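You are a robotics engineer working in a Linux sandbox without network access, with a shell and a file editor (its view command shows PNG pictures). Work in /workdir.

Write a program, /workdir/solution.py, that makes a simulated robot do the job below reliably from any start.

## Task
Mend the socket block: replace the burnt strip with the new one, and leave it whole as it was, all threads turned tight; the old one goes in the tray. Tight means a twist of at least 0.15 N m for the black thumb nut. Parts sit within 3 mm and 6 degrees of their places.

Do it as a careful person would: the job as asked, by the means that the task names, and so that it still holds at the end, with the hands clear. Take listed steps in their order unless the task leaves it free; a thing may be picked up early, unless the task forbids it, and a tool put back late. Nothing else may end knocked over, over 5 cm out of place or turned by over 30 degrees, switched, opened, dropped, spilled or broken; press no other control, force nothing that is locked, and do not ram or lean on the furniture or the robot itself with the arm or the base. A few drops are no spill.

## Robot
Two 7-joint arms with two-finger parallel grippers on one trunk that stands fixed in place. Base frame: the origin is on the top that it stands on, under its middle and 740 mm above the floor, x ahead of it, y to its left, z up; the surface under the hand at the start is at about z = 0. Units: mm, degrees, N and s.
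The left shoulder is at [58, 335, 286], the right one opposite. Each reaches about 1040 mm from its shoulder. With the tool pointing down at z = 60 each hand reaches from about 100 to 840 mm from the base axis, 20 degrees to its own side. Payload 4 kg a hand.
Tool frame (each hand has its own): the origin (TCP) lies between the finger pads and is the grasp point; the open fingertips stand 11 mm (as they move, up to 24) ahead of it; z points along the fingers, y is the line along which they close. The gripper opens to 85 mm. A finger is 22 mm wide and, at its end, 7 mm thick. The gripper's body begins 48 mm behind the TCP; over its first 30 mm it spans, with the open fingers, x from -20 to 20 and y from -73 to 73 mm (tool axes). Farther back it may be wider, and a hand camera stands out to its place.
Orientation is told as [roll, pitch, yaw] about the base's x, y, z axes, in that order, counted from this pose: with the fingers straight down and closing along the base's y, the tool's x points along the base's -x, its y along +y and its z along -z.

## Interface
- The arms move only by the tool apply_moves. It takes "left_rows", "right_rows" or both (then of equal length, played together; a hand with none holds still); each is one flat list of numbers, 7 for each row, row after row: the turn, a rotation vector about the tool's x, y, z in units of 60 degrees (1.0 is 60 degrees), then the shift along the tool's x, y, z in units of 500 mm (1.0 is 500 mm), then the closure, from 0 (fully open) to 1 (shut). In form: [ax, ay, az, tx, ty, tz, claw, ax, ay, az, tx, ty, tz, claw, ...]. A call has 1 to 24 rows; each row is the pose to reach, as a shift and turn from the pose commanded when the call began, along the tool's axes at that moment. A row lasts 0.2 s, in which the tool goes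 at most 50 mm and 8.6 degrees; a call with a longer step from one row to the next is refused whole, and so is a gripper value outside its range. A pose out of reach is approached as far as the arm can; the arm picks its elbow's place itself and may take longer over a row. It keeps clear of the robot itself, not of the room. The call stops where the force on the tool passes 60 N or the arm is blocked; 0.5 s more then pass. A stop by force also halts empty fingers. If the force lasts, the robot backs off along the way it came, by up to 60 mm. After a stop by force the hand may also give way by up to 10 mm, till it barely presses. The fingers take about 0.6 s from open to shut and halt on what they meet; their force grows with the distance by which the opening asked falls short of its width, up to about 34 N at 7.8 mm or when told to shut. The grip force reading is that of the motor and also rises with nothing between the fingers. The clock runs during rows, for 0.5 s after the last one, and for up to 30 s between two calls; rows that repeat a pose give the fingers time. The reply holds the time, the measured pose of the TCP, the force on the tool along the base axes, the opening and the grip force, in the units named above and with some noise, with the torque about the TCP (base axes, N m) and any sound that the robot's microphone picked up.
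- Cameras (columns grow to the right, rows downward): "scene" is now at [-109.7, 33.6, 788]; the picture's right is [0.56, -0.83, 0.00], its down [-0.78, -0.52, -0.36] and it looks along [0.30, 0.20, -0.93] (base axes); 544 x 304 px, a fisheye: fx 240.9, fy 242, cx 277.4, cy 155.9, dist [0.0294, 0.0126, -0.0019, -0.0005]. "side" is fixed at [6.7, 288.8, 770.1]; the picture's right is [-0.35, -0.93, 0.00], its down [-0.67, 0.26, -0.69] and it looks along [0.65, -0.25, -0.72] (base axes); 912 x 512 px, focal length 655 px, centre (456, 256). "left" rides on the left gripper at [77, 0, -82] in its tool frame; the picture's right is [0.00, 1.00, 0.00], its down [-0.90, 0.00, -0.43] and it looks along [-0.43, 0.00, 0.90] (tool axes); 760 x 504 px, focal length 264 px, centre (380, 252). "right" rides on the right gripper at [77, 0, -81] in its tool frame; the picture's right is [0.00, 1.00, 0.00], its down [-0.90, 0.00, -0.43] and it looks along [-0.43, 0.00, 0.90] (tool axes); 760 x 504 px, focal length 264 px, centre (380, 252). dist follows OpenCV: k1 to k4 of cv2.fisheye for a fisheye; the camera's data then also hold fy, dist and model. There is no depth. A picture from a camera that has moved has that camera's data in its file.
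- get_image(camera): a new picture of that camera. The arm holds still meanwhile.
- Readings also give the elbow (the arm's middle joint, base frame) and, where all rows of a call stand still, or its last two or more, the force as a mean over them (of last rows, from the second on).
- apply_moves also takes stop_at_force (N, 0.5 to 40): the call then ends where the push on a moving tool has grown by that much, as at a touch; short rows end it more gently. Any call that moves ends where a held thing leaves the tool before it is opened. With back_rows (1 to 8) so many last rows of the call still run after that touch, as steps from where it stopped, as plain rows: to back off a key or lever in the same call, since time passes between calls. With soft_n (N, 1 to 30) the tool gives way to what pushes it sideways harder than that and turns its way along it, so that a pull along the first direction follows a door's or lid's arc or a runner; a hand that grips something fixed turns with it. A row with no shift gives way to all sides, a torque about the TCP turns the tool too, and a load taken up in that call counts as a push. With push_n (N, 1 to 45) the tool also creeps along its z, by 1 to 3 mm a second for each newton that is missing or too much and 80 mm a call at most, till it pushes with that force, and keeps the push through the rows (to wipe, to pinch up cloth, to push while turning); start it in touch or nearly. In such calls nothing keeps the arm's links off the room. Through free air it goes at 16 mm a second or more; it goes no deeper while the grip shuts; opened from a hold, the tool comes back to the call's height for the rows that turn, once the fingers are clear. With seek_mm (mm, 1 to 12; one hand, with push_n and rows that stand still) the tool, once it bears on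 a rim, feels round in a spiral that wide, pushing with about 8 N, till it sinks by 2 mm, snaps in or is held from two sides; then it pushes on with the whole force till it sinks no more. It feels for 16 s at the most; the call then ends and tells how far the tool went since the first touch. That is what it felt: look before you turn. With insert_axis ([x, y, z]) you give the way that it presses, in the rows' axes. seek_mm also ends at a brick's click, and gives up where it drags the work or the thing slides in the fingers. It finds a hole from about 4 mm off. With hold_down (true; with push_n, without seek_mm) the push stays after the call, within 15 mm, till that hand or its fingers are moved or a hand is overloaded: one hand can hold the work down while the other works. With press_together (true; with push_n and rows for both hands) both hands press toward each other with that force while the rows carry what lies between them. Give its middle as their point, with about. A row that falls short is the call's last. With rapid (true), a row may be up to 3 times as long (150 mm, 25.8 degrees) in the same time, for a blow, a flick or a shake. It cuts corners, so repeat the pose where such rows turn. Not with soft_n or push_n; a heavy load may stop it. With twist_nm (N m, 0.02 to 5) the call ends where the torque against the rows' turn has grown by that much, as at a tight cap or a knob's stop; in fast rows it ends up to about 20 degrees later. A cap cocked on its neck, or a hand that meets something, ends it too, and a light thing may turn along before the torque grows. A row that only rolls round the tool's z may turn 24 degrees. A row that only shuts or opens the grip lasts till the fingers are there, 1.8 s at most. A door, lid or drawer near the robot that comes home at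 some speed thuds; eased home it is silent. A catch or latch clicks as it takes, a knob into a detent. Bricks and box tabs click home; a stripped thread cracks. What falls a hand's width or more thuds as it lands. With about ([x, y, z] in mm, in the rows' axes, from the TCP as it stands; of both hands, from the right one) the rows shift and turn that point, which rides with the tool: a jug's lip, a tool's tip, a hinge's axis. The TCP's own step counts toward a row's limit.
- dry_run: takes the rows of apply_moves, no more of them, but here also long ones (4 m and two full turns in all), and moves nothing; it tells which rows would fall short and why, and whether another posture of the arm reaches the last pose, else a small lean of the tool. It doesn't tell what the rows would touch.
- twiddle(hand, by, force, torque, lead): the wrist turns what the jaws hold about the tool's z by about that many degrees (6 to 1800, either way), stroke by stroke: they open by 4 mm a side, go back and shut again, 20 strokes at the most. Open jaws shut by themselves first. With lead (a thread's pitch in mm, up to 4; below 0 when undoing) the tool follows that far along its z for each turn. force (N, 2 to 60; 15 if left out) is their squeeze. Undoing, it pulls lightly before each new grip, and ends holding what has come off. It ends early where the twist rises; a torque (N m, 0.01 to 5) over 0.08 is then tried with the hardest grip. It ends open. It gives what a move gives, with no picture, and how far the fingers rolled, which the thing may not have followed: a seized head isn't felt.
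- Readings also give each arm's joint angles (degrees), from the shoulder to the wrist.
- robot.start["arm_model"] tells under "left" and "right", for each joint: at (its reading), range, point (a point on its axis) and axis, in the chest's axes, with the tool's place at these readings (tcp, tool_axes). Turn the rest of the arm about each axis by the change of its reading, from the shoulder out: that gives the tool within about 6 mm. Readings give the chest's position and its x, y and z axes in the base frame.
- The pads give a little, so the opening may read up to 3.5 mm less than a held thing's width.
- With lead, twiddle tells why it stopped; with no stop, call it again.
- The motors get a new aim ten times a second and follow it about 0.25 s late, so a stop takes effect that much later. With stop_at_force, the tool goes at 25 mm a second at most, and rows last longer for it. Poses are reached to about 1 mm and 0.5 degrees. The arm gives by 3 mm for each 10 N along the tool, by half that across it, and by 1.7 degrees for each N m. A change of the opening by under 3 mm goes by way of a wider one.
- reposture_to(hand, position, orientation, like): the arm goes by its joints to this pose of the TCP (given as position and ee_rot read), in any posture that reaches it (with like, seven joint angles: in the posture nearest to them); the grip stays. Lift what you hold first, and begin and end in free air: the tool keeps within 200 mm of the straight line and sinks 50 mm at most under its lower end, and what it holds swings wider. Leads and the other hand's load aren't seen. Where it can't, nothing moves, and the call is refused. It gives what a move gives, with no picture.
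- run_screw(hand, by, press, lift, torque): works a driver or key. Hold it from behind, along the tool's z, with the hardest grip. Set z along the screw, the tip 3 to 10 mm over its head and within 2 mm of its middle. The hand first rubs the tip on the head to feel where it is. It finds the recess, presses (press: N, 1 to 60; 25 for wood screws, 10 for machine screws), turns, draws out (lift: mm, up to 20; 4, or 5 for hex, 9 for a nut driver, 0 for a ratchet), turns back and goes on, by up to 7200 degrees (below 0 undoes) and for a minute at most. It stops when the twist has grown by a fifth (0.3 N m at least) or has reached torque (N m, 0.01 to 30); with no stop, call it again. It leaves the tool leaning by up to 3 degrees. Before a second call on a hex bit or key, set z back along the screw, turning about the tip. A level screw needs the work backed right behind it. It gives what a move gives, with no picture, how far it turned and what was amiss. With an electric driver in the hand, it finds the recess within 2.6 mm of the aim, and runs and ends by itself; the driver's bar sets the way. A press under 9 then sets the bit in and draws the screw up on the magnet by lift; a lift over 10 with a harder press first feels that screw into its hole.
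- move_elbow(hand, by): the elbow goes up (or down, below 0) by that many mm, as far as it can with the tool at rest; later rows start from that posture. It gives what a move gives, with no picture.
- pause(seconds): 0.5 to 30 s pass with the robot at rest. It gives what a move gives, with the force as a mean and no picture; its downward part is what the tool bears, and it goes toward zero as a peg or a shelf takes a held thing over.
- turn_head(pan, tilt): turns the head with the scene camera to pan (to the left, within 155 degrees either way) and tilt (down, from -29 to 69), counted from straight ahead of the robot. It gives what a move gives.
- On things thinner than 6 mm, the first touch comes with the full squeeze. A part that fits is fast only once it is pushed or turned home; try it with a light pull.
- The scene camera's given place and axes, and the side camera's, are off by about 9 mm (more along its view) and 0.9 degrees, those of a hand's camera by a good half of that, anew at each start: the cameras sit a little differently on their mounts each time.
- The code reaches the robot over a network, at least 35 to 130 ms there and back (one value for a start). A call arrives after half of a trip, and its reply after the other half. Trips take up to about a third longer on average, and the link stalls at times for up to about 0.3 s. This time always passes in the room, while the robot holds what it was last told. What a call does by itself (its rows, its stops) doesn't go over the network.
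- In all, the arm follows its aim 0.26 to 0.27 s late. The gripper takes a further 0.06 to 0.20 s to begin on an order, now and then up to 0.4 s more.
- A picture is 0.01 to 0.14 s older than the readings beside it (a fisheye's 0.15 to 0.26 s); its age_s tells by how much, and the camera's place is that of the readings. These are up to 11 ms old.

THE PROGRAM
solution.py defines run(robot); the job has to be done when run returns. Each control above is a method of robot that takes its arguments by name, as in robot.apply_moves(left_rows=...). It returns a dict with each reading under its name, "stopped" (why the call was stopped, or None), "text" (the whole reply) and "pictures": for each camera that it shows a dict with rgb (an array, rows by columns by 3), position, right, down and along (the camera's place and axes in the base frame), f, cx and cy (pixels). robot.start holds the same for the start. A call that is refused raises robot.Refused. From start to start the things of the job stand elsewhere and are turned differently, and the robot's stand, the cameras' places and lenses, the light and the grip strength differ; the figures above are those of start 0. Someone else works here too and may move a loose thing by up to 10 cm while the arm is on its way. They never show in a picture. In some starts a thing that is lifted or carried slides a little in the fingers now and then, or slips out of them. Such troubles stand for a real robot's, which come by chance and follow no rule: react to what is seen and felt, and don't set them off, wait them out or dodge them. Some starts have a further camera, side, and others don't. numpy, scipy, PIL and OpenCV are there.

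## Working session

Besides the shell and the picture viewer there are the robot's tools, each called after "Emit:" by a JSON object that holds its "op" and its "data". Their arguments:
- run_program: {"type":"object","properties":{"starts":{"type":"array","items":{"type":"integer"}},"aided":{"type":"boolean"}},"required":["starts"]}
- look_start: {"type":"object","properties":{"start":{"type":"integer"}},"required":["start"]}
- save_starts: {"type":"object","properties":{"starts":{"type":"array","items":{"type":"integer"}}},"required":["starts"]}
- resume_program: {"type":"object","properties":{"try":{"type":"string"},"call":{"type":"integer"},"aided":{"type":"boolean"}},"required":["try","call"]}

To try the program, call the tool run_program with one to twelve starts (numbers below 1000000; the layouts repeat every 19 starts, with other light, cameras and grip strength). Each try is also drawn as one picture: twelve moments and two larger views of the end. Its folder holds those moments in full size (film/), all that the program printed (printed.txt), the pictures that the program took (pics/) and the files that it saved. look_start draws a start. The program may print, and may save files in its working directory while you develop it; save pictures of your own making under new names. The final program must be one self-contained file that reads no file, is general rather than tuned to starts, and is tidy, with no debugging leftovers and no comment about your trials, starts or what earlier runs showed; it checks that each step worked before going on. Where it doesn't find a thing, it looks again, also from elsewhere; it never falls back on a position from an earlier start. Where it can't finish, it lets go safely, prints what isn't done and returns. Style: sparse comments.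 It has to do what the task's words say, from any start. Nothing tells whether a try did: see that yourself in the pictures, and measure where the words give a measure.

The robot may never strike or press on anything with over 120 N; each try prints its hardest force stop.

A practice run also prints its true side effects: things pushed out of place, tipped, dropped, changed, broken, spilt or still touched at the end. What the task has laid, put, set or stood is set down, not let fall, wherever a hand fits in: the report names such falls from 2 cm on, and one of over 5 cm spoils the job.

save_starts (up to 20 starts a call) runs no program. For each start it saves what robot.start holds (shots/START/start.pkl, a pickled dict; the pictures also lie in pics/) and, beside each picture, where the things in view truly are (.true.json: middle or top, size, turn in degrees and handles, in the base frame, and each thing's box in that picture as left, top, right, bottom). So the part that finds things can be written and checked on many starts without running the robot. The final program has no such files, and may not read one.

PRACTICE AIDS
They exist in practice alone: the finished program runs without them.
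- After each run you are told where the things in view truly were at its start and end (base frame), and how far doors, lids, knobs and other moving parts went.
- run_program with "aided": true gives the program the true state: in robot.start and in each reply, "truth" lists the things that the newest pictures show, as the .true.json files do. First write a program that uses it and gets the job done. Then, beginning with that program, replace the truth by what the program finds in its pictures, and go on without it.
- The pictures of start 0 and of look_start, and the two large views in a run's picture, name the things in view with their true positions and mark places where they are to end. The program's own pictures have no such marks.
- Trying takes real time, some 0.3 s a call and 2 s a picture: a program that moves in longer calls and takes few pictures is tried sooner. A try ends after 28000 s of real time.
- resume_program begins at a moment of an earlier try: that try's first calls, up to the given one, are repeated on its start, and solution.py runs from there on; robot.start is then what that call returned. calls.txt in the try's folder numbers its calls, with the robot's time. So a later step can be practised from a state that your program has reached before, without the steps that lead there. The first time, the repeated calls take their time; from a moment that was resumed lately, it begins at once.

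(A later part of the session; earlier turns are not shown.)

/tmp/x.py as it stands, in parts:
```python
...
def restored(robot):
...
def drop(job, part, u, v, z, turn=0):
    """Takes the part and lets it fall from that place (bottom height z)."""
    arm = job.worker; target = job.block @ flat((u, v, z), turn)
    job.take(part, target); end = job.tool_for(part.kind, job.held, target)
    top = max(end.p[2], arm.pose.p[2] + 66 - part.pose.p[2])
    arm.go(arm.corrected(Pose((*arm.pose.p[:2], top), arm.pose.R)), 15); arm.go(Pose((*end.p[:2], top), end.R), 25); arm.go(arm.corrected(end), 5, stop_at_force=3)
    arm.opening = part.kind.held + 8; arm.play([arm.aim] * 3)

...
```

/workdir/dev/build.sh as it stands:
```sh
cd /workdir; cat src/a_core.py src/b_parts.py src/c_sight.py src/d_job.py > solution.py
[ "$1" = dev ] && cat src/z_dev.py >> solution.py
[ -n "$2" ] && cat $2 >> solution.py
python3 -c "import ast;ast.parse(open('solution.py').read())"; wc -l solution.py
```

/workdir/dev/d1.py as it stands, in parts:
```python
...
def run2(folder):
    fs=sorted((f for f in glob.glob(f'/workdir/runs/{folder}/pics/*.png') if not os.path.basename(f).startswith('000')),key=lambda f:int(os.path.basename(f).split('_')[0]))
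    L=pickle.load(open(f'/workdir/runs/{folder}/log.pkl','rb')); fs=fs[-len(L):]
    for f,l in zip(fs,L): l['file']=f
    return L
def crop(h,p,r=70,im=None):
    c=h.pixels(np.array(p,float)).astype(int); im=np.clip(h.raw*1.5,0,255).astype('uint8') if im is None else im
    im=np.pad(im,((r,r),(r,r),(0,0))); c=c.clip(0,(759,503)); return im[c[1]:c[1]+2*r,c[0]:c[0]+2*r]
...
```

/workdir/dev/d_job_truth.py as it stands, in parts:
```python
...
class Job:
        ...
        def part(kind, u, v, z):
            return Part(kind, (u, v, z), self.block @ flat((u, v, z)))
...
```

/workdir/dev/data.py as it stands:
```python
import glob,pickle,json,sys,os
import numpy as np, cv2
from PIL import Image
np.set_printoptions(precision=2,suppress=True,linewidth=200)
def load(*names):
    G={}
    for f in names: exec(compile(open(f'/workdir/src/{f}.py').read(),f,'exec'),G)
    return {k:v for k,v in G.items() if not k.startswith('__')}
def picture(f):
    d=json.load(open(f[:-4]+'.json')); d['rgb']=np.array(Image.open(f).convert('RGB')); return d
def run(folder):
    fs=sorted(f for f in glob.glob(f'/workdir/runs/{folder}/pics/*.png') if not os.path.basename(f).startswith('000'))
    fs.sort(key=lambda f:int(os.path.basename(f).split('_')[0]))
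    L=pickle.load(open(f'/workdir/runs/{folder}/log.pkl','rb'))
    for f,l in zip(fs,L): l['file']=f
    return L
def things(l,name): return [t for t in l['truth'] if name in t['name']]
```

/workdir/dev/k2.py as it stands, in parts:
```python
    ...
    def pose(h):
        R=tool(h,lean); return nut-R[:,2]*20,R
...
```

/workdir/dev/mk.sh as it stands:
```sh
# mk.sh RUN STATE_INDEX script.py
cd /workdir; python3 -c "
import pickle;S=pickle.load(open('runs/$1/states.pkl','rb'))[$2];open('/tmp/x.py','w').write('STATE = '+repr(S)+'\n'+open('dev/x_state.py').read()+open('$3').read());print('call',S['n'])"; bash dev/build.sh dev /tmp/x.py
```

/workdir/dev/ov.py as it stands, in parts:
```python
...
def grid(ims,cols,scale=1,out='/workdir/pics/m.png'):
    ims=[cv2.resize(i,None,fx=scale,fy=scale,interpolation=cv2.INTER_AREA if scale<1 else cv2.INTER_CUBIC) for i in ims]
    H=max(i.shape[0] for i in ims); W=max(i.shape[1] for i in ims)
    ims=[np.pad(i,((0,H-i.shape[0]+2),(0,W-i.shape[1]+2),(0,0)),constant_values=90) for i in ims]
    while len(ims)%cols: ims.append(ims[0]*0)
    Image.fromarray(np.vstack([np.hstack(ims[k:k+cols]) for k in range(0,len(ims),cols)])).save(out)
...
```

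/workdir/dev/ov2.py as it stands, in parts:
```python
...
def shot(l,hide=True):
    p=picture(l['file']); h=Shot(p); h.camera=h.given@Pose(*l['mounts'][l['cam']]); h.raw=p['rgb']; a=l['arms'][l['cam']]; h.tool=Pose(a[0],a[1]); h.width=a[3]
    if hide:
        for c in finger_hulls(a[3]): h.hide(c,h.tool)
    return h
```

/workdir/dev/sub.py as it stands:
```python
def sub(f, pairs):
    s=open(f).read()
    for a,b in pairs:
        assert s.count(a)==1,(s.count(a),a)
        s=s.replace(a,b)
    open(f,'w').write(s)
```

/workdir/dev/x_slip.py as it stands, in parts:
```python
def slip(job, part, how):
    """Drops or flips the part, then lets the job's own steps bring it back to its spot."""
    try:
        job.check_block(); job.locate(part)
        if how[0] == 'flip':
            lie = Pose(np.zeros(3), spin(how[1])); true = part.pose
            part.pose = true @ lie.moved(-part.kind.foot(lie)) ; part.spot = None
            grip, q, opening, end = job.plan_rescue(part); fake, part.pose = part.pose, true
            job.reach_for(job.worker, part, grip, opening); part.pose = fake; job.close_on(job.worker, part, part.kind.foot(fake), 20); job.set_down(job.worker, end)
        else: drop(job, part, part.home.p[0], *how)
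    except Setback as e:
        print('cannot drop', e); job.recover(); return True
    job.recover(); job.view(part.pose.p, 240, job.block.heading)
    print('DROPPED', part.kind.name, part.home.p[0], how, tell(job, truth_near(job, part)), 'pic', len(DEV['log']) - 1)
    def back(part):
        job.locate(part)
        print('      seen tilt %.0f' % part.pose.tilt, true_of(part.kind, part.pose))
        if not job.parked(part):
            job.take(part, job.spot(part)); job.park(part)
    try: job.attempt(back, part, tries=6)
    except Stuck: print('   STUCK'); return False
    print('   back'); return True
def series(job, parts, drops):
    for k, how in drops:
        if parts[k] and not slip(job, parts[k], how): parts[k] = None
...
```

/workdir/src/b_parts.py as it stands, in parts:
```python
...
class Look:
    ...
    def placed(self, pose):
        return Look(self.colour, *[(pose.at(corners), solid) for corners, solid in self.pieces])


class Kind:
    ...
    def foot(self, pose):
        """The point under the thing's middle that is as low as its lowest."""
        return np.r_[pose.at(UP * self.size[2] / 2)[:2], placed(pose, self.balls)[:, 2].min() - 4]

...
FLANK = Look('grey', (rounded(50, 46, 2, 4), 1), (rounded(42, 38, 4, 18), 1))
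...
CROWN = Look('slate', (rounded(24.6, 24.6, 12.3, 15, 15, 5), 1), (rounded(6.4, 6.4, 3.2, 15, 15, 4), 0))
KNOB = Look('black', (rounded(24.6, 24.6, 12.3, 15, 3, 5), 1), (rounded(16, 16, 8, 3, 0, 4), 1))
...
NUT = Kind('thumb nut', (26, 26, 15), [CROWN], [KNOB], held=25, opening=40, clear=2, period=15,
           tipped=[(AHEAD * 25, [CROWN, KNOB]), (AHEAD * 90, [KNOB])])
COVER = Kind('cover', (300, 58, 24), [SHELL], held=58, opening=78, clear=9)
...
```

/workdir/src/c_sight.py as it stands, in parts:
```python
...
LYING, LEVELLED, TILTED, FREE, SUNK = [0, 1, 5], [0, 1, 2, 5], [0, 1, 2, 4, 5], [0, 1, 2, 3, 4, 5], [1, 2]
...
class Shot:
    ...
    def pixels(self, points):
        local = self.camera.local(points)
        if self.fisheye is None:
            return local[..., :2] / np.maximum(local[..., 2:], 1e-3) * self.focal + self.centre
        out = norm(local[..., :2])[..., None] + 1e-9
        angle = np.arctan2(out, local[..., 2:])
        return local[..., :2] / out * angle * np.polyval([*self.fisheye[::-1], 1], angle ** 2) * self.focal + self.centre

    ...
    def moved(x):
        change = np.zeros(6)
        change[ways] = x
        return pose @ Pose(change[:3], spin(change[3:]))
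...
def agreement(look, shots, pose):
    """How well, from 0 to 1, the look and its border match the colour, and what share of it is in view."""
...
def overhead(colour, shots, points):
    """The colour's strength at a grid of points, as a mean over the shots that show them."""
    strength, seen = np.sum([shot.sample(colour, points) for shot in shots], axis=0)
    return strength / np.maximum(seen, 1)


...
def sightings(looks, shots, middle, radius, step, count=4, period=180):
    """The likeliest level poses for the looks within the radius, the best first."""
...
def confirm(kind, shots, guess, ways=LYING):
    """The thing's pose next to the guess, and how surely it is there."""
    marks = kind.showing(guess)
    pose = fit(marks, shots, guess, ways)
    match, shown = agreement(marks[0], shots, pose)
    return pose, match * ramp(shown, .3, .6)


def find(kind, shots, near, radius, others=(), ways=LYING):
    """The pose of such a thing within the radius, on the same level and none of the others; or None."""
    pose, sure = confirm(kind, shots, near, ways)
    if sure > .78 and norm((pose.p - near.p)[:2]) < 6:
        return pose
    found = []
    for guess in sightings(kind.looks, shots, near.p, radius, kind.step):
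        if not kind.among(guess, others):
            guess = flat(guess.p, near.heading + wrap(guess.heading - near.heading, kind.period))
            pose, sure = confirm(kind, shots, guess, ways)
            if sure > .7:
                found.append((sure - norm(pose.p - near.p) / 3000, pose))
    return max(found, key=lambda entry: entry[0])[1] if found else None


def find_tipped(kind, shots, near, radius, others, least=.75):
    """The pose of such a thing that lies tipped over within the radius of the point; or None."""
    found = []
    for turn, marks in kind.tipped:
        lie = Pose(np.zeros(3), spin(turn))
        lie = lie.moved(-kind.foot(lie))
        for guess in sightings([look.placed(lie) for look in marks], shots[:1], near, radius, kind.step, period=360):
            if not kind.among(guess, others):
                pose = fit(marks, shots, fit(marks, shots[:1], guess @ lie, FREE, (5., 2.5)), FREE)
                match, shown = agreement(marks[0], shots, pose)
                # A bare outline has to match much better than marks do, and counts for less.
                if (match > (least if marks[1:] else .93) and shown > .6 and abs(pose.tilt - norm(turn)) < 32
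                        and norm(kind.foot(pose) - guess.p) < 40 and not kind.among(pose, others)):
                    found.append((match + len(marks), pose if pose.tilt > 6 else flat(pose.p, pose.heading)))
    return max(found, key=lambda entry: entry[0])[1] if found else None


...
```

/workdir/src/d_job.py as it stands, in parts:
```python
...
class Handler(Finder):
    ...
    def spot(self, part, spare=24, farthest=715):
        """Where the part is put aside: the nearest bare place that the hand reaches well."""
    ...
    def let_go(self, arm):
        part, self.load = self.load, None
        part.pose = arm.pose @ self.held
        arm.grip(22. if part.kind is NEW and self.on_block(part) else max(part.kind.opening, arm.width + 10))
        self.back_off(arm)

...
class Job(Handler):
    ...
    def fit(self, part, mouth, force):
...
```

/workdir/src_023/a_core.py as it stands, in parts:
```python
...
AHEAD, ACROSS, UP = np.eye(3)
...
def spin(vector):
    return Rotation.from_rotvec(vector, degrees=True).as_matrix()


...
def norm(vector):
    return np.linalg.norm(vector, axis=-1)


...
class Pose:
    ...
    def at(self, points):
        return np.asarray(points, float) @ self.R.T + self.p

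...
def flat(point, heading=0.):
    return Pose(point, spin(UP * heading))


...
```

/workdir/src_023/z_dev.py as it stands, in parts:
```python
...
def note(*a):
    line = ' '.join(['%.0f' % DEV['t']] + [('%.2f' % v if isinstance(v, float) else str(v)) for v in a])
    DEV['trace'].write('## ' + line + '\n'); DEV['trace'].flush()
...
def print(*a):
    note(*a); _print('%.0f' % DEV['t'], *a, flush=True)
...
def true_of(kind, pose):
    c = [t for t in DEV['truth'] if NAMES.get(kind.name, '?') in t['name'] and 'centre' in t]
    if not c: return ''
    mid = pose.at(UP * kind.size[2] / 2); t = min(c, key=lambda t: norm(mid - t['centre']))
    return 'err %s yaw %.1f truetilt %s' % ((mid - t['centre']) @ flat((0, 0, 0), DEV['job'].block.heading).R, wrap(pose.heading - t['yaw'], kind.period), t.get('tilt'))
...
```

```bash
cd /workdir && python3 - <<'E'
import sys; sys.path.insert(0,'dev')
from sub import sub
sub('dev/x_slip0.py',[("part.spot = None\n","old, part.spot = part.spot, None\n            with suppress(Setback): job.spot(part, 70, 620)\n            part.spot = part.spot or old\n"),
("        else: drop(job, part, part.home.p[0], *how)\n","        else:\n            drop(job, part, part.home.p[0] + (how[2] if len(how) > 2 else 0), *how[:2]); job.let_go(job.worker); part.pose = flat(part.pose.p * (1, 1, 0) + UP * 10, part.pose.heading)\n")])
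E
cat dev/x_slip0.py > dev/x_slip.py; cat >> dev/x_slip.py <<'E'
_cu = collar_up
def collar_up(shots, nut):
    ring = spin(np.outer(range(0, 360, 15), UP))[None, :, 0]
    inner, outer = (np.median(overhead('light', shots, nut.at(ring * radius + UP * 15))) for radius in (5.8, 9.6))
    note('  collar ratio', float(outer / inner), true_of(NUT, nut)); return _cu(shots, nut)
def run(robot):
    job = restored(robot)
    series(job, list(job.nuts), [(0, (66, 18)), (1, (80, 18)), (0, (80, 36)), (1, (20, 63, 20)), (0, (36, 63)), (1, ('flip', AHEAD * 180)), (0, (45, 54))])
E
bash dev/mk.sh 020_start28 16 dev/x_slip.py
```

```text
call 523
1969 solution.py
```

Emit:
{"op": "resume_program", "data": {"try": "020_start28", "call": 523, "aided": true}}

```text
start 28: the program crashed; ended at 893 s after 86 calls; force stops 0; side effects: none; picture: runs/024_start28/film.png
truly, at the start (base frame, mm): new strip middle [922.0, 30.0, 18.0], turned 63.0 degrees; orange block cover middle [655.0, 70.0, 30.0], turned 180.0 degrees; white outlet middle [725.0, 70.0, 43.0], turned 180.0 degrees; white outlet middle [655.0, 70.0, 43.0], turned 180.0 degrees; white outlet middle [585.0, 70.0, 43.0], turned 180.0 degrees; black thumb nut middle [786.0, 70.0, 49.0], turned -180.0 degrees; black thumb nut middle [524.0, 70.0, 49.0], turned -180.0 degrees; tray top [372.0, -68.0, 14.0], turned 0.0 degrees; tray middle [372.0, -68.0, 21.0], turned -180.0 degrees; socket block leaflet middle [706.0, -291.0, 133.0], turned 176.0 degrees; grey socket block base middle [630.0, 92.0, 32.0], turned 180.0 degrees; plywood repair board middle [655.0, 10.0, 8.0], turned -180.0 degrees
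truly, at the end (base frame, mm): blue contact strip middle [656.0, 55.0, 26.0], turned -180.0 degrees; new strip middle [657.0, 83.0, 26.0], turned 0.0 degrees; orange block cover middle [656.0, 70.0, 30.0], turned -180.0 degrees; white outlet middle [726.0, 70.0, 43.0], turned -180.0 degrees; white outlet middle [656.0, 70.0, 43.0], turned -180.0 degrees; white outlet middle [586.0, 70.0, 43.0], turned 180.0 degrees; black thumb nut middle [786.0, 192.0, 8.0], turned -81.0 degrees; black thumb nut middle [528.0, 166.0, 12.0], turned -12.0 degrees; burnt strip middle [374.0, -68.0, 22.0], turned 180.0 degrees; tray top [373.0, -68.0, 14.0], turned 0.0 degrees; grey socket block base middle [631.0, 91.0, 32.0], turned -180.0 degrees; plywood repair board middle [656.0, 10.0, 8.0], turned -180.0 degrees; tray middle [373.0, -68.0, 21.0], turned -180.0 degrees
836 DROPPED thumb nut 131.0 (66, 18) at [130.  66.  18.] yaw -118 tilt 0 pic 3
841       seen tilt 0 err [ 1.3  0.1 -0.5] yaw -1.8 truetilt 0
858    back
888 DROPPED thumb nut -131.0 (80, 18) at [-128.   96.   12.] yaw -12 tilt 90 pic 10
892       seen tilt 46 err [-1.4 -2.9 -4.2] yaw 4.2 truetilt 90
Traceback (most recent call last):
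  File "solution.py", line 1969, in run
    series(job, list(job.nuts), [(0, (66, 18)), (1, (80, 18)), (0, (80, 36)), (1, (20, 63, 20)), (0, (36, 63)), (1, ('flip', AHEAD * 180)), (0, (45, 54))])
    ~~~~~~^^^^^^^^^^^^^^^^^^^^^^^^^^^^^^^^^^^^^^^^^^^^^^^^^^^^^^^^^^^^^^^^^^^^^^^^^^^^^^^^^^^^^^^^^^^^^^^^^^^^^^^^^^^^^^^^^^^^^^^^^^^^^^^^^^^^^^^^^^^^^^^^^
  File "solution.py", line 1961, in series
    if parts[k] and not slip(job, parts[k], how): parts[k] = None
                        ~~~~^^^^^^^^^^^^^^^^^^^^
  File "solution.py", line 1956, in slip
    try: job.attempt(back, part, tries=6)
         ~~~~~~~~~~~^^^^^^^^^^^^^^^^^^^^^
  File "solution.py", line 1863, in attempt
    note('====', getattr(step, '__name__', ''), a[0].kind.name if a else '', 'cpu %.0f' % time.process_time()); return _attempt(self, step, *a, **k)
                                                                                                                       ~~~~~~~~^^^^^^^^^^^^^^^^^^^^^
  File "solution.py", line 1777, in attempt
    return step(*arguments)
  File "solution.py", line 1955, in back
    job.take(part, job.spot(part)); job.park(part)
    ~~~~~~~~^^^^^^^^^^^^^^^^^^^^^^
  File "solution.py", line 1203, in take
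    self.rescue(part)
    ~~~~~~~~~~~^^^^^^
  File "solution.py", line 1256, in rescue
    for spare, farthest in ((70, 620), (24, 715))[part.pose.tilt < 60:]:
                           ~~~~~~~~~~~~~~~~~~~~~~^^^^^^^^^^^^^^^^^^^^^^
TypeError: slice indices must be integers or None or have an __index__ method
```

```bash
cd /workdir && python3 - <<'E'
import sys; sys.path.insert(0,'dev')
from sub import sub
sub('src/d_job.py',[("""        for spare, farthest in ((70, 620), (24, 715))[part.pose.tilt < 60:]:
""","""        for spare, farthest in ((70 if part.pose.tilt > 60 else 24, 620), (24, 715)):
""")])
E
cat dev/d1.py; grep "^##" runs/024_start28/trace.txt | tail -22; grep -n "picture\|confirm" runs/024_start28/trace.txt | tail -14; ls runs/024_start28/pics | tail
```

```text
from ov2 import *
def run2(folder):
    fs=sorted((f for f in glob.glob(f'/workdir/runs/{folder}/pics/*.png') if not os.path.basename(f).startswith('000')),key=lambda f:int(os.path.basename(f).split('_')[0]))
    L=pickle.load(open(f'/workdir/runs/{folder}/log.pkl','rb')); fs=fs[-len(L):]
    for f,l in zip(fs,L): l['file']=f
    return L
def crop(h,p,r=70,im=None):
    c=h.pixels(np.array(p,float)).astype(int); im=np.clip(h.raw*1.5,0,255).astype('uint8') if im is None else im
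    im=np.pad(im,((r,r),(r,r),(0,0))); c=c.clip(0,(759,503)); return im[c[1]:c[1]+2*r,c[0]:c[0]+2*r]
if __name__=='__main__':
    L=run2('021_start28'); ims=[]
    for i,p in ((7,(720,169,15)),(9,(720,169,15)),(17,(588,195,9)),(19,(588,195,9)),(22,(793,238,8)),(24,(793,238,8)),(27,(808,208,8)),(29,(808,208,8))): ims.append(crop(shot(L[i]),p,60))
    for i in (42,44): ims.append(cv2.resize(crop(shot(L[i]),(660,296,12),200),(120,120),interpolation=cv2.INTER_AREA))
    grid(ims,5,2.2)
## 807   block [656.9  70.3   0. ] 0.04
## 810   block [656.6  70.2   0. ] 0.10
## 813   located thumb nut [130.9 119.8   0. ] -64.20 tilt 0.0 err [ 1.2  0.2 -0.5] yaw 0.9 truetilt 0
## 836 DROPPED thumb nut 131.00 (66, 18) at [130.  66.  18.] yaw -118 tilt 0 pic 3
## 836 ==== back thumb nut cpu 1
## 841   collar ratio 1.01 err [ 1.3  0.1 -0.5] yaw -1.8 truetilt 0
## 841   study thumb nut True [130.8  65.8  10. ] -74.90 tilt 0.0 err [ 1.3  0.1 -0.5] yaw -1.8 truetilt 0
## 841   located thumb nut [130.8  65.8  10. ] -74.90 tilt 0.0 err [ 1.3  0.1 -0.5] yaw -1.8 truetilt 0
## 841       seen tilt 0 err [ 1.3  0.1 -0.5] yaw -1.8 truetilt 0
## 856   touch -0.40
## 858    back
## 862   block [656.7  70.    0. ] 0.11
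## 865   located thumb nut [-129.6  132.3    0. ] -136.00 tilt 0.0 err [ 0.9  0.  -0.5] yaw 6.1 truetilt 0
## 888 DROPPED thumb nut -131.00 (80, 18) at [-128.   96.   12.] yaw -12 tilt 90 pic 10
## 888 ==== back thumb nut cpu 2
## 892   study thumb nut True [-131.8   88.3    2.6] -143.00 tilt 46.2 err [-1.4 -2.9 -4.2] yaw 4.2 truetilt 90
## 892   located thumb nut [-131.8   88.3    2.6] -143.00 tilt 46.2 err [-1.4 -2.9 -4.2] yaw 4.2 truetilt 90
## 892       seen tilt 46 err [-1.4 -2.9 -4.2] yaw 4.2 truetilt 90
78:40 picture 6 ['reach_for', 'take', 'back', 'slip']
79:   confirm thumb nut ['confirmed', 'reach_for', 'take'] ways[0, 1, 5] moved [-0.4 -0.3  0. ] sure 0.98
111:54 picture 7 ['view', 'check_block', 'slip', 'series']
112:   confirm socket block ['find', 'check_block', 'slip'] ways[0, 1, 5] moved [ 0.1 -0.2  0. ] sure 0.94
116:57 picture 8 ['view', 'look_at', 'locate', 'slip']
117:   confirm thumb nut ['confirmed', 'locate', 'slip'] ways[0, 1, 5] moved [0.4 0.4 0. ] sure 0.99
125:62 picture 9 ['reach_for', 'take', 'drop', 'slip']
126:   confirm thumb nut ['confirmed', 'reach_for', 'take'] ways[0, 1, 5] moved [-0.1  0.1  0. ] sure 0.98
157:77 picture 10 ['view', 'slip', 'series']
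162:80 picture 11 ['view', 'look_at', 'study', 'locate']
163:   confirm thumb nut ['find', 'study', 'locate'] ways[0, 1, 2, 5] moved [ -6.4  22.3 -41.3] sure 0.80
164:   confirm thumb nut ['find', 'study', 'locate'] ways[0, 1, 2, 5] moved [-16.4   7.2 -50. ] sure 0.81
167:83 picture 12 ['view', 'look_at', 'study', 'locate']
168:   confirm thumb nut ['measure', 'study', 'locate'] ways[0, 1, 2, 5] moved [-17.    5.2 -50. ] sure 0.51
637_left.json
637_left.png
642_left.json
642_left.png
657_left.json
657_left.png
660_left.json
660_left.png
663_left.json
663_left.png
```

```bash
cd /workdir && cat dev/ov2.py; cat > dev/d5.py <<'E'
from d1 import *
L=run2('024_start28')
ims=[crop(shot(L[i]),(528,166,12),45) for i in (10,11,12)]
grid(ims,3,4)
E
cd dev && python3 d5.py
```

```text
from data import *
globals().update(load('a_core','b_parts','c_sight'))
from ov import show,grid
KINDS={'new strip':(NEW,'new strip'),'cover':(COVER,'block cover'),'outlet':(OUTLET,'white outlet'),'thumb nut':(NUT,'thumb nut'),'burnt strip':(BURNT,'burnt strip')}
def shot(l,hide=True):
    p=picture(l['file']); h=Shot(p); h.camera=h.given@Pose(*l['mounts'][l['cam']]); h.raw=p['rgb']; a=l['arms'][l['cam']]; h.tool=Pose(a[0],a[1]); h.width=a[3]
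    if hide:
        for c in finger_hulls(a[3]): h.hide(c,h.tool)
    return h
```

View /workdir/pics/m.png

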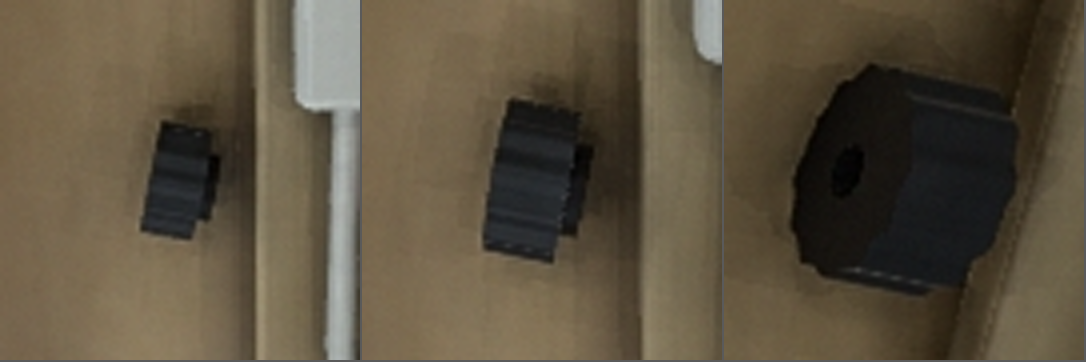

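```bash
cd /workdir/dev && cat > d6.py <<'E'
from d1 import *
L=run2('024_start28')
def cands(kind, shots, near, radius):
    for turn, marks in kind.tipped:
        lie = Pose(np.zeros(3), spin(turn)); lie = lie.moved(-kind.foot(lie))
        for guess in sightings([look.placed(lie) for look in marks], shots[:1], near, radius, kind.step, period=360):
            pose = fit(marks, shots, fit(marks, shots[:1], guess @ lie, FREE, (5., 2.5)), FREE)
            print(turn, 'tilt %.0f'%pose.tilt, pose.at(UP*7.5).round(1), pose.R[:,2].round(2), ['%.2f'%agreement(m,shots,pose)[0] for m in marks])
for idx in ((11,),(11,12),(10,11)):
    print(idx); cands(NUT,[shot(L[i]) for i in idx],np.array([528,160,0.]),20)
print('upright'); cands(NUT,[shot(L[i]) for i in (4,5)],np.array([786,136,10.]),20)
print([t for t in L[12]['truth'] if 'nut' in t['name']])
E
python3 d6.py
```

```text
(11,)
[25.  0.  0.] tilt 48 [525.2 163.6   4.2] [0.28 0.69 0.66] ['0.92', '0.87']
[90.  0.  0.] tilt 84 [530.4 165.9  18.4] [0.26 0.96 0.1 ] ['0.98']
(11, 12)
[25.  0.  0.] tilt 45 [526.8 163.2   7.8] [0.2  0.68 0.71] ['0.79', '0.92']
[90.  0.  0.] tilt 88 [528.4 166.5  12.9] [0.23 0.97 0.03] ['0.99']
(10, 11)
[25.  0.  0.] tilt 51 [525.9 163.    7.2] [0.3  0.71 0.63] ['0.91', '0.87']
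[90.  0.  0.] tilt 84 [529.9 165.9  16. ] [0.27 0.96 0.1 ] ['0.97']
upright
[25.  0.  0.] tilt 7 [787.2 135.2  16.8] [-0.01  0.13  0.99] ['0.99', '0.98']
[90.  0.  0.] tilt 138 [786.4 136.7  20.3] [ 0.28 -0.61 -0.74] ['0.98']
[{'name': 'black thumb nut', 'centre': [786.0, 192.0, 8.0], 'size': [26.0, 26.0, 15.0], 'yaw': -81.0, 'tilt': 0, 'foot_top_z': [0.0, 15.0]}, {'name': 'black thumb nut', 'centre': [528.0, 166.0, 12.0], 'size': [26.0, 26.0, 15.0], 'yaw': -12.0, 'tilt': 90, 'foot_top_z': [-5.0, 29.0]}]
```

```bash
cd /workdir && python3 - <<'E'
import sys; sys.path.insert(0,'dev')
from sub import sub
sub('src/b_parts.py',[("(AHEAD * 25, [CROWN, KNOB])","(AHEAD * 25, [KNOB, CROWN])")])
sub('src/c_sight.py',[("""                if (match > (least if marks[1:] else .93) and shown > .6 and abs(pose.tilt - norm(turn)) < 32
""","""                bare = marks[0] in (KNOB, FLANK)
                if (match > (.93 if bare else least) and shown > .6 and abs(pose.tilt - norm(turn)) < 32
"""),
("""                    found.append((match + len(marks), pose if pose.tilt > 6 else flat(pose.p, pose.heading)))
""","""                    pose = pose if pose.tilt > 6 else flat(pose.p, pose.heading)
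                    found.append((match + .03 * len(marks) - bare, pose))
"""),
("""            if sure > .7:
                found""","""            if sure > .7 and pose.p[2] > -25:
                found""")])
E
sed -i 's/\[(0, (66, 18)), (1, (80, 18)), (0, (80, 36))/[(1, (80, 18)), (0, (80, 36))/' dev/x_slip.py; bash dev/mk.sh 020_start28 16 dev/x_slip.py
```

```text
call 523
1971 solution.py
```

Emit:
{"op": "resume_program", "data": {"try": "020_start28", "call": 523, "aided": true}}

```text
start 28: the program ran to its end; ended at 1350 s after 437 calls; force stops 0; side effects: none; picture: runs/025_start28/film.png
truly, at the start (base frame, mm): new strip middle [922.0, 30.0, 18.0], turned 63.0 degrees; orange block cover middle [655.0, 70.0, 30.0], turned 180.0 degrees; white outlet middle [725.0, 70.0, 43.0], turned 180.0 degrees; white outlet middle [655.0, 70.0, 43.0], turned 180.0 degrees; white outlet middle [585.0, 70.0, 43.0], turned 180.0 degrees; black thumb nut middle [786.0, 70.0, 49.0], turned -180.0 degrees; black thumb nut middle [524.0, 70.0, 49.0], turned -180.0 degrees; tray top [372.0, -68.0, 14.0], turned 0.0 degrees; tray middle [372.0, -68.0, 21.0], turned -180.0 degrees; socket block leaflet middle [706.0, -291.0, 133.0], turned 176.0 degrees; grey socket block base middle [630.0, 92.0, 32.0], turned 180.0 degrees; plywood repair board middle [655.0, 10.0, 8.0], turned -180.0 degrees
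truly, at the end (base frame, mm): orange block cover middle [656.0, 70.0, 30.0], turned -180.0 degrees; white outlet middle [726.0, 70.0, 43.0], turned -180.0 degrees; white outlet middle [656.0, 70.0, 43.0], turned -180.0 degrees; white outlet middle [586.0, 70.0, 43.0], turned 180.0 degrees; black thumb nut middle [799.0, 132.0, 22.0], turned -180.0 degrees; black thumb nut middle [683.0, -32.0, 18.0], turned -132.0 degrees; burnt strip middle [374.0, -68.0, 22.0], turned 180.0 degrees; tray top [373.0, -68.0, 14.0], turned 0.0 degrees; plywood repair board middle [656.0, 10.0, 8.0], turned -180.0 degrees; grey socket block base middle [631.0, 91.0, 32.0], turned -180.0 degrees; tray middle [373.0, -68.0, 21.0], turned -180.0 degrees; socket block leaflet middle [706.0, -291.0, 133.0], turned 176.0 degrees
835 DROPPED thumb nut -131.0 (80, 18) at [-129.   95.   12.] yaw -11 tilt 90 pic 3
856       seen tilt 0 err [-249.6 -212.3   36.5] yaw 4.1 truetilt 90
864 Setback: the thumb nut is no longer where it was.
909       seen tilt 0 err [-180.5 -237.    32.1] yaw -3.2 truetilt 90
916 Setback: the thumb nut is no longer where it was.
939       seen tilt 0 err [-249.4 -209.    39.8] yaw 7.2 truetilt 90
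945 Setback: the thumb nut is no longer where it was.
988       seen tilt 0 err [-182.9 -237.8   19.5] yaw 5.1 truetilt 90
996 Setback: the thumb nut is no longer where it was.
1006       seen tilt 0 err [-184.2 -237.2   14.2] yaw -4.1 truetilt 90
1006 Setback: the hand can not get at the thumb nut.
1012       seen tilt 0 err [-184.5 -236.7   14.2] yaw -4.2 truetilt 90
1012 Setback: the hand can not get at the thumb nut.
1014    STUCK
1040 DROPPED thumb nut 131.0 (80, 36) at [130.  77.  18.] yaw -120 tilt 0 pic 45
1045       seen tilt 0 err [ 0.7  0.8 -0.5] yaw 3.6 truetilt 0
1061    back
1088 DROPPED thumb nut 131.0 (36, 63) at [130.  56.  18.] yaw 134 tilt 180 pic 52
1093       seen tilt 174 err [ 0.8  0.  -1.2] yaw 1.8 truetilt 180
1109 Setback: the thumb nut is no longer where it was.
1126       seen tilt 170 err [ 1.  -0.3 -1.1] yaw 5.0 truetilt 180
1167 Setback: the thumb nut lay awkwardly.
1185       seen tilt 0 err [ 1.  -0.1 -0.5] yaw 7.1 truetilt 0
1201    back
1229 DROPPED thumb nut 131.0 (45, 54) at [142.  62.  22.] yaw 180 tilt 90 pic 65
1235       seen tilt 180 err [  0.7   4.6 -12.5] yaw -3.8 truetilt 90
1249 Setback: the thumb nut is no longer where it was.
1266       seen tilt 180 err [  0.4   4.1 -12.5] yaw 0.0 truetilt 90
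1280 Setback: the thumb nut is no longer where it was.
1311       seen tilt 88 err [ 1.8 -1.4  3.2] yaw -6.0 truetilt 90
1340 Setback: the thumb nut lay awkwardly.
1350       seen tilt 0 err [ 0.8  0.1 -0.5] yaw -4.3 truetilt 0
1350    back
```

```bash
cd /workdir && grep "^##" runs/025_start28/trace.txt | grep -v "block \[" | cut -c1-170 | head -90
```

```text
## 813   located thumb nut [-129.9  131.7    0. ] -134.50 tilt 0.0 err [ 0.7  0.  -0.5] yaw -7.4 truetilt 0
## 835 DROPPED thumb nut -131.00 (80, 18) at [-129.   95.   12.] yaw -11 tilt 90 pic 3
## 835 ==== back thumb nut cpu 1
## 842   study thumb nut False [-132.8   80.1   10. ] -134.90 tilt 0.0 
## 856   collar ratio 1.21 err [-249.6 -212.3   36.5] yaw 4.1 truetilt 90
## 856   study thumb nut True [-378.2 -117.5   41. ] 38.10 tilt 0.0 err [-249.6 -212.3   36.5] yaw 4.1 truetilt 90
## 856   located thumb nut [-378.2 -117.5   41. ] 38.10 tilt 0.0 err [-249.6 -212.3   36.5] yaw 4.1 truetilt 90
## 856       seen tilt 0 err [-249.6 -212.3   36.5] yaw 4.1 truetilt 90
## 864 Setback: the thumb nut is no longer where it was.
## 876   study thumb nut False [-378.2 -117.5   41. ] 38.10 tilt 0.0 
## 892   study thumb nut False [-107.6  131.5  -21.8] 137.20 tilt 0.0 
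## 901   study thumb nut False [-171.8 -104.2    7.1] 70.10 tilt 0.0 
## 909   collar ratio 1.03 err [-180.5 -237.    32.1] yaw -3.2 truetilt 90
## 909   study thumb nut True [-309.2 -142.2   36.5] 120.80 tilt 0.0 err [-180.5 -237.    32.1] yaw -3.2 truetilt 90
## 909   located thumb nut [-309.2 -142.2   36.5] 120.80 tilt 0.0 err [-180.5 -237.    32.1] yaw -3.2 truetilt 90
## 909       seen tilt 0 err [-180.5 -237.    32.1] yaw -3.2 truetilt 90
## 916 Setback: the thumb nut is no longer where it was.
## 925   study thumb nut False [-309.2 -142.2   36.5] 120.80 tilt 0.0 
## 939   collar ratio 1.08 err [-249.4 -209.    39.8] yaw 7.2 truetilt 90
## 939   study thumb nut True [-378.1 -114.3   44.3] 131.20 tilt 0.0 err [-249.4 -209.    39.8] yaw 7.2 truetilt 90
## 939   located thumb nut [-378.1 -114.3   44.3] 131.20 tilt 0.0 err [-249.4 -209.    39.8] yaw 7.2 truetilt 90
## 939       seen tilt 0 err [-249.4 -209.    39.8] yaw 7.2 truetilt 90
## 945 Setback: the thumb nut is no longer where it was.
## 958   study thumb nut False [-378.1 -114.3   44.3] 131.20 tilt 0.0 
## 970   study thumb nut False [-106.6  133.2  -23.4] 139.10 tilt 0.0 
## 979   study thumb nut False [-172.  -104.4    7.3] 87.10 tilt 0.0 
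## 988   collar ratio 1.37 err [-182.9 -237.8   19.5] yaw 5.1 truetilt 90
## 988   study thumb nut True [-311.6 -143.    23.9] 99.00 tilt 0.0 err [-182.9 -237.8   19.5] yaw 5.1 truetilt 90
## 988   located thumb nut [-311.6 -143.    23.9] 99.00 tilt 0.0 err [-182.9 -237.8   19.5] yaw 5.1 truetilt 90
## 988       seen tilt 0 err [-182.9 -237.8   19.5] yaw 5.1 truetilt 90
## 988   rescue tilt 0 grip [-311.6 -143.    58.9] head -51 lean 0 open 39 end [-130.  130.   35.] head -60 lean 0 left 0 cpu 41
## 996 Setback: the thumb nut is no longer where it was.
## 1006   collar ratio 1.04 err [-184.2 -237.2   14.2] yaw -4.1 truetilt 90
## 1006   study thumb nut True [-312.8 -142.5   18.7] 89.80 tilt 0.0 err [-184.2 -237.2   14.2] yaw -4.1 truetilt 90
## 1006   located thumb nut [-312.8 -142.5   18.7] 89.80 tilt 0.0 err [-184.2 -237.2   14.2] yaw -4.1 truetilt 90
## 1006       seen tilt 0 err [-184.2 -237.2   14.2] yaw -4.1 truetilt 90
## 1006 Setback: the hand can not get at the thumb nut.
## 1012   located thumb nut [-313.2 -142.    18.7] 89.70 tilt 0.0 err [-184.5 -236.7   14.2] yaw -4.2 truetilt 90
## 1012       seen tilt 0 err [-184.5 -236.7   14.2] yaw -4.2 truetilt 90
## 1012 Setback: the hand can not get at the thumb nut.
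## 1014    STUCK
## 1020   located thumb nut [130.2 119.7   0. ] -60.10 tilt 0.0 err [ 1.  -0.1 -0.5] yaw 5.0 truetilt 0
## 1040 DROPPED thumb nut 131.00 (80, 36) at [130.  77.  18.] yaw -120 tilt 0 pic 45
## 1040 ==== back thumb nut cpu 46
## 1045   collar ratio 1.01 err [ 0.7  0.8 -0.5] yaw 3.6 truetilt 0
## 1045   study thumb nut True [130.9  77.6  10. ] -56.50 tilt 0.0 err [ 0.7  0.8 -0.5] yaw 3.6 truetilt 0
## 1045   located thumb nut [130.9  77.6  10. ] -56.50 tilt 0.0 err [ 0.7  0.8 -0.5] yaw 3.6 truetilt 0
## 1045       seen tilt 0 err [ 0.7  0.8 -0.5] yaw 3.6 truetilt 0
## 1059   touch 0.10
## 1061    back
## 1068   located thumb nut [130.1 120.4   0. ] -60.50 tilt 0.0 err [ 0.6  0.6 -0.5] yaw 0.6 truetilt 0
## 1088 DROPPED thumb nut 131.00 (36, 63) at [130.  56.  18.] yaw 134 tilt 180 pic 52
## 1088 ==== back thumb nut cpu 47
## 1093   collar ratio 0.82 err [ 0.9 -0.2 -3.2] yaw 1.8 truetilt 180
## 1093   study thumb nut True [131.1  56.6  24.2] 0.70 tilt 173.8 err [ 0.8  0.  -1.2] yaw 1.8 truetilt 180
## 1093   located thumb nut [131.1  56.6  24.2] 0.70 tilt 173.8 err [ 0.8  0.  -1.2] yaw 1.8 truetilt 180
## 1093       seen tilt 174 err [ 0.8  0.  -1.2] yaw 1.8 truetilt 180
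## 1093   rescue tilt 174 grip [121.8  71.8  29.5] head -59 lean 68 open 39 end [  13.2 -110.    34.4] head 210 lean -48 left 70 cpu 49
## 1109 Setback: the thumb nut is no longer where it was.
## 1126   collar ratio 0.82 err [ 1.1 -0.6 -3. ] yaw 5.0 truetilt 180
## 1126   study thumb nut True [131.   56.7  24.3] 33.90 tilt 170.4 err [ 1.  -0.3 -1.1] yaw 5.0 truetilt 180
## 1126   located thumb nut [131.   56.7  24.3] 33.90 tilt 170.4 err [ 1.  -0.3 -1.1] yaw 5.0 truetilt 180
## 1126       seen tilt 170 err [ 1.  -0.3 -1.1] yaw 5.0 truetilt 180
## 1126   rescue tilt 170 grip [130.2  74.   29.2] head -86 lean 68 open 39 end [  13.2 -109.2   34.6] head 210 lean -48 left 73 cpu 53
## 1165   touch 0.35
## 1167 Setback: the thumb nut lay awkwardly.
## 1185   collar ratio 0.99 err [ 1.  -0.1 -0.5] yaw 7.1 truetilt 0
## 1185   study thumb nut True [  17.2 -110.1   10. ] 55.10 tilt 0.0 err [ 1.  -0.1 -0.5] yaw 7.1 truetilt 0
## 1185   located thumb nut [  17.2 -110.1   10. ] 55.10 tilt 0.0 err [ 1.  -0.1 -0.5] yaw 7.1 truetilt 0
## 1185       seen tilt 0 err [ 1.  -0.1 -0.5] yaw 7.1 truetilt 0
## 1198   touch -0.19
## 1201    back
## 1209   located thumb nut [ 30.6 -99.1  10. ] 59.10 tilt 0.0 err [ 1.4  0.1 -0.5] yaw -4.8 truetilt 0
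## 1229 DROPPED thumb nut 131.00 (45, 54) at [142.  62.  22.] yaw 180 tilt 90 pic 65
## 1229 ==== back thumb nut cpu 55
## 1235   collar ratio 0.91 err [  0.7   4.6 -14.5] yaw -3.8 truetilt 90
## 1235   study thumb nut True [143.   66.4  17. ] -78.80 tilt 180.0 err [  0.7   4.6 -12.5] yaw -3.8 truetilt 90
## 1235   located thumb nut [143.   66.4  17. ] -78.80 tilt 180.0 err [  0.7   4.6 -12.5] yaw -3.8 truetilt 90
## 1235       seen tilt 180 err [  0.7   4.6 -12.5] yaw -3.8 truetilt 90
## 1235   rescue tilt 180 grip [130.8  80.3  29.2] head -49 lean 68 open 39 end [   7.6 -112.9   31.4] head 210 lean -48 left 64 cpu 57
## 1249 Setback: the thumb nut is no longer where it was.
## 1266   collar ratio 0.92 err [  0.4   4.1 -14.5] yaw 0.0 truetilt 90
## 1266   study thumb nut True [142.8  65.8  17. ] 105.00 tilt 180.0 err [  0.4   4.1 -12.5] yaw 0.0 truetilt 90
## 1266   located thumb nut [142.8  65.8  17. ] 105.00 tilt 180.0 err [  0.4   4.1 -12.5] yaw 0.0 truetilt 90
## 1266       seen tilt 180 err [  0.4   4.1 -12.5] yaw 0.0 truetilt 90
## 1266   rescue tilt 180 grip [138.   83.8  29.2] head -75 lean 68 open 40 end [   7.6 -112.9   31.7] head 210 lean -48 left 64 cpu 60
## 1280 Setback: the thumb nut is no longer where it was.
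## 1299   study thumb nut False [142.8  65.8  17. ] 105.00 tilt 180.0 
## 1311   study thumb nut True [-128.5   86.3   14.9] 162.90 tilt 88.4 err [ 1.8 -1.4  3.2] yaw -6.0 truetilt 90
## 1311   located thumb nut [-128.5   86.3   14.9] 162.90 tilt 88.4 err [ 1.8 -1.4  3.2] yaw -6.0 truetilt 90
```

```bash
cd /workdir/dev && grep -n "picture\|confirm" ../runs/025_start28/trace.txt | sed -n 6,30p | cut -c1-150; cat > d6.py <<'E'
from d1 import *
L=run2('025_start28')
print([(i,l['tag'].split()[2:4]) for i,l in enumerate(L) if 'study' in l['tag']][:60])
ims=[crop(shot(L[i]),(527,165,12),60) for i in (3,4,5)]+[crop(shot(L[i]),(278,-47,41),60) for i in (8,9)]+[crop(shot(L[i]),(799,132,22),60) for i in (66,67,68,69,70)]
grid(ims,5,2.2)
E
python3 d6.py
```

```text
23:   confirm thumb nut ['confirmed', 'reach_for', 'take'] ways[0, 1, 5] moved [ 0.3 -0.3  0. ] sure 0.97
56:29 picture 3 ['view', 'slip', 'series']
61:32 picture 4 ['view', 'look_at', 'study', 'locate']
62:   confirm thumb nut ['find', 'study', 'locate'] ways[0, 1, 2, 5] moved [ -4.7  20.3 -40.7] sure 0.80
63:   confirm thumb nut ['find', 'study', 'locate'] ways[0, 1, 2, 5] moved [-16.4   6.7 -50. ] sure 0.82
66:35 picture 5 ['view', 'look_at', 'study', 'locate']
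67:   confirm thumb nut ['measure', 'study', 'locate'] ways[0, 1, 2, 5] moved [ -7.    5.2 -18.5] sure 0.77
71:38 picture 6 ['view', 'search', 'locate', 'back']
72:   confirm thumb nut ['search', 'locate', 'back'] ways[0, 1, 2, 5] moved [-24.8  14.4 -50. ] sure 0.82
73:   confirm thumb nut ['search', 'locate', 'back'] ways[0, 1, 2, 5] moved [43.7 24.8 26.3] sure 0.65
76:41 picture 7 ['view', 'look_at', 'study', 'search']
77:   confirm thumb nut ['find', 'study', 'search'] ways[0, 1, 2, 5] moved [ 5.8  5.3 19. ] sure 0.76
78:   confirm thumb nut ['find', 'study', 'search'] ways[0, 1, 2, 5] moved [-3.2  2.4 -7. ] sure 0.84
79:   confirm thumb nut ['find', 'study', 'search'] ways[0, 1, 2, 5] moved [ 2.6  0.3 36.1] sure 0.82
80:   confirm thumb nut ['find', 'study', 'search'] ways[0, 1, 2, 5] moved [ 4.6 -0.3 13.5] sure 0.77
81:   confirm thumb nut ['find', 'study', 'search'] ways[0, 1, 2, 5] moved [-21.7   1.4 -42.8] sure 0.76
84:44 picture 8 ['view', 'look_at', 'study', 'search']
87:47 picture 9 ['view', 'look_at', 'study', 'search']
88:   confirm thumb nut ['measure', 'study', 'search'] ways[0, 1, 2, 5] moved [ 4.3 -5.  11.7] sure 0.72
101:53 picture 10 ['reach_for', 'take', 'back', 'slip']
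102:   confirm thumb nut ['confirmed', 'reach_for', 'take'] ways[0, 1, 5] moved [ 0.6 -5.3  0. ] sure 0.78
114:60 picture 11 ['view', 'look_at', 'study', 'locate']
115:   confirm thumb nut ['find', 'study', 'locate'] ways[0, 1, 2, 5] moved [20.9 -0.9 50. ] sure 0.73
116:   confirm thumb nut ['find', 'study', 'locate'] ways[0, 1, 2, 5] moved [20.5 -5.9 50. ] sure 0.75
117:   confirm thumb nut ['find', 'study', 'locate'] ways[0, 1, 2, 5] moved [ 1.7 -0.8  6.8] sure 0.87
[(4, ['study', 'locate']), (5, ['study', 'locate']), (7, ['study', 'search']), (8, ['study', 'search']), (9, ['study', 'search']), (11, ['study', 'locate']), (12, ['study', 'locate']), (13, ['study', 'locate']), (15, ['study', 'search']), (16, ['study', 'search']), (17, ['study', 'search']), (18, ['study', 'search']), (19, ['study', 'search']), (20, ['study', 'search']), (22, ['study', 'locate']), (23, ['study', 'locate']), (25, ['study', 'search']), (26, ['study', 'search']), (28, ['study', 'locate']), (29, ['study', 'locate']), (30, ['study', 'locate']), (32, ['study', 'search']), (33, ['study', 'search']), (34, ['study', 'search']), (35, ['study', 'search']), (36, ['study', 'search']), (37, ['study', 'search']), (39, ['study', 'locate']), (40, ['study', 'locate']), (46, ['study', 'locate']), (47, ['study', 'locate']), (53, ['study', 'locate']), (54, ['study', 'locate']), (56, ['study', 'locate']), (57, ['study', 'locate']), (59, ['study', 'locate']), (60, ['study', 'locate']), (66, ['study', 'locate']), (67, ['study', 'locate']), (69, ['study', 'locate']), (70, ['study', 'locate']), (72, ['study', 'locate']), (73, ['study', 'locate']), (75, ['study', 'search']), (76, ['study', 'search']), (78, ['study', 'locate']), (79, ['study', 'locate'])]
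```

View /workdir/pics/m.png

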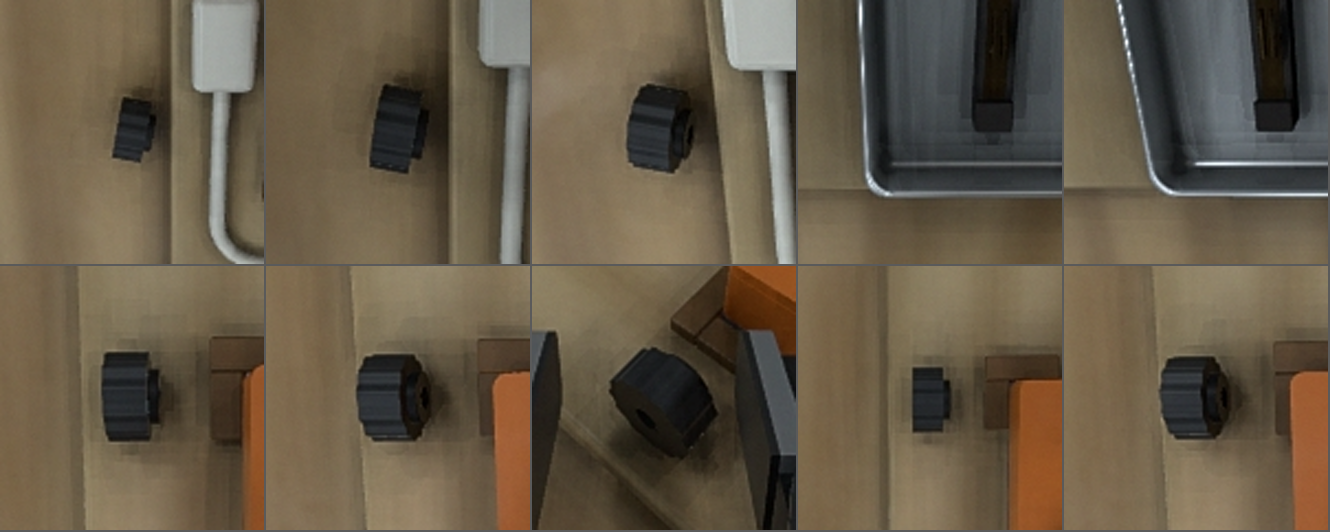

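```bash
cd /workdir/dev && ls ../runs | tr '\n' ' '; for r in ../runs/01[6-9]* ../runs/020*; do echo -n "$(basename $r): "; grep "confirm thumb nut" $r/trace.txt 2>/dev/null | awk '{print $NF}' | sort -n | tr '\n' ' '; echo; done; cat > d7.py <<'E'
from d1 import *
import sys
for r in sorted(glob.glob('/workdir/runs/019*')+glob.glob('/workdir/runs/018*')):
    try: L=run2(os.path.basename(r))
    except Exception as e: continue
    out=[]
    for i,l in enumerate(L):
        if not any(w in l['tag'] for w in ('remove ','fit_nut')) or 'look_at' not in l['tag']: continue
        h=shot(l); ts=[t for t in l['truth'] if 'nut' in t['name']]
        if not ts: continue
        t=min(ts,key=lambda t:norm(h.pixels(np.array(t['centre']))-(380,330)))
        if norm(h.camera.p-t['centre'])>200: continue
        pose,sure=confirm(NUT,[h],flat([*t['centre'][:2],t['foot_top_z'][0]]))
        out.append('%d:%.2f/%.2f'%(t['foot_top_z'][0],sure,agreement(KNOB,[h],pose)[0]))
    print(os.path.basename(r),*out)
E
python3 d7.py
```

```text
002_start0 003_start3 004_start3 005_start3 006_start0 007_start0 008_start0 009_start0 010_start0 011_start0 012_start0 013_start19 013_start30 014_start40 014_start41 014_start53 014_start56 015_start0 016_start58 016_start61 016_start63 016_start65 016_start70 016_start73 017_start73 018_start73 019_start24 019_start26 019_start28 019_start29 019_start31 019_start33 019_start36 020_start28 021_start28 022_start28 023_start28 024_start28 025_start28 016_start58: 0.96 0.96 0.97 0.97 0.97 0.97 0.97 0.98 0.98 0.99 0.99 0.99 
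016_start61: 0.96 0.96 0.97 0.97 0.97 0.97 0.97 0.98 0.98 0.98 0.99 0.99 
016_start63: 0.95 0.96 0.96 0.96 0.96 0.97 0.97 0.97 0.97 0.97 0.97 0.98 0.99 0.99 0.99 
016_start65: 0.93 0.95 0.95 0.96 0.96 0.96 0.97 0.97 0.98 0.99 0.99 0.99 
016_start70: 0.95 0.96 0.96 0.97 0.97 0.97 0.97 0.97 0.98 0.99 0.99 0.99 
016_start73: 0.96 0.97 
017_start73: 
018_start73: 
019_start24: 0.96 0.97 0.97 0.97 0.97 0.97 0.97 0.97 0.98 0.99 0.99 0.99 
019_start26: 0.97 0.97 0.97 0.97 0.97 0.98 0.98 0.98 0.98 0.98 0.99 0.99 
019_start28: 0.93 0.94 0.94 0.95 0.95 0.95 0.95 0.96 0.97 0.97 0.97 0.97 0.97 0.97 0.97 0.97 0.97 0.97 0.98 0.98 0.98 0.98 0.98 0.99 0.99 0.99 0.99 0.99 0.99 0.99 0.99 0.99 0.99 
019_start29: 0.96 0.97 0.97 0.97 0.97 0.97 0.97 0.97 0.98 0.99 0.99 0.99 
019_start31: 0.94 0.95 0.96 0.96 0.97 0.97 0.97 0.97 0.97 0.99 0.99 0.99 
019_start33: 0.96 0.96 0.97 0.97 0.97 0.97 0.97 0.97 0.97 0.98 0.99 0.99 
019_start36: 0.96 0.97 
020_start28: 0.96 0.97 0.97 0.97 0.97 0.97 0.97 0.97 0.98 0.99 0.99 0.99 
019_start24 0:0.99/0.98 42:0.97/0.96 42:0.98/0.97 0:0.99/0.98 42:0.96/0.99 42:0.98/0.97
019_start26 0:0.99/0.98 42:0.97/0.97 42:0.98/0.97 0:0.99/0.98
019_start28 0:0.98/0.98 42:0.97/0.97 42:0.98/0.96 0:0.98/0.98 0:0.98/0.98 0:0.98/0.98 0:0.98/0.98 0:0.98/0.98 42:0.96/0.99 42:0.98/0.96
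019_start29 0:0.99/0.98 42:0.97/0.97 42:0.98/0.96 0:0.99/0.98 42:0.96/0.99 42:0.98/0.96
019_start31 0:0.99/0.99 42:0.95/0.96 42:0.97/0.95 0:0.99/0.99 42:0.93/0.99 42:0.96/0.96
019_start33 0:0.99/0.98 42:0.97/0.96 42:0.98/0.96 0:0.99/0.99 42:0.96/0.99 42:0.97/0.97
019_start36
```

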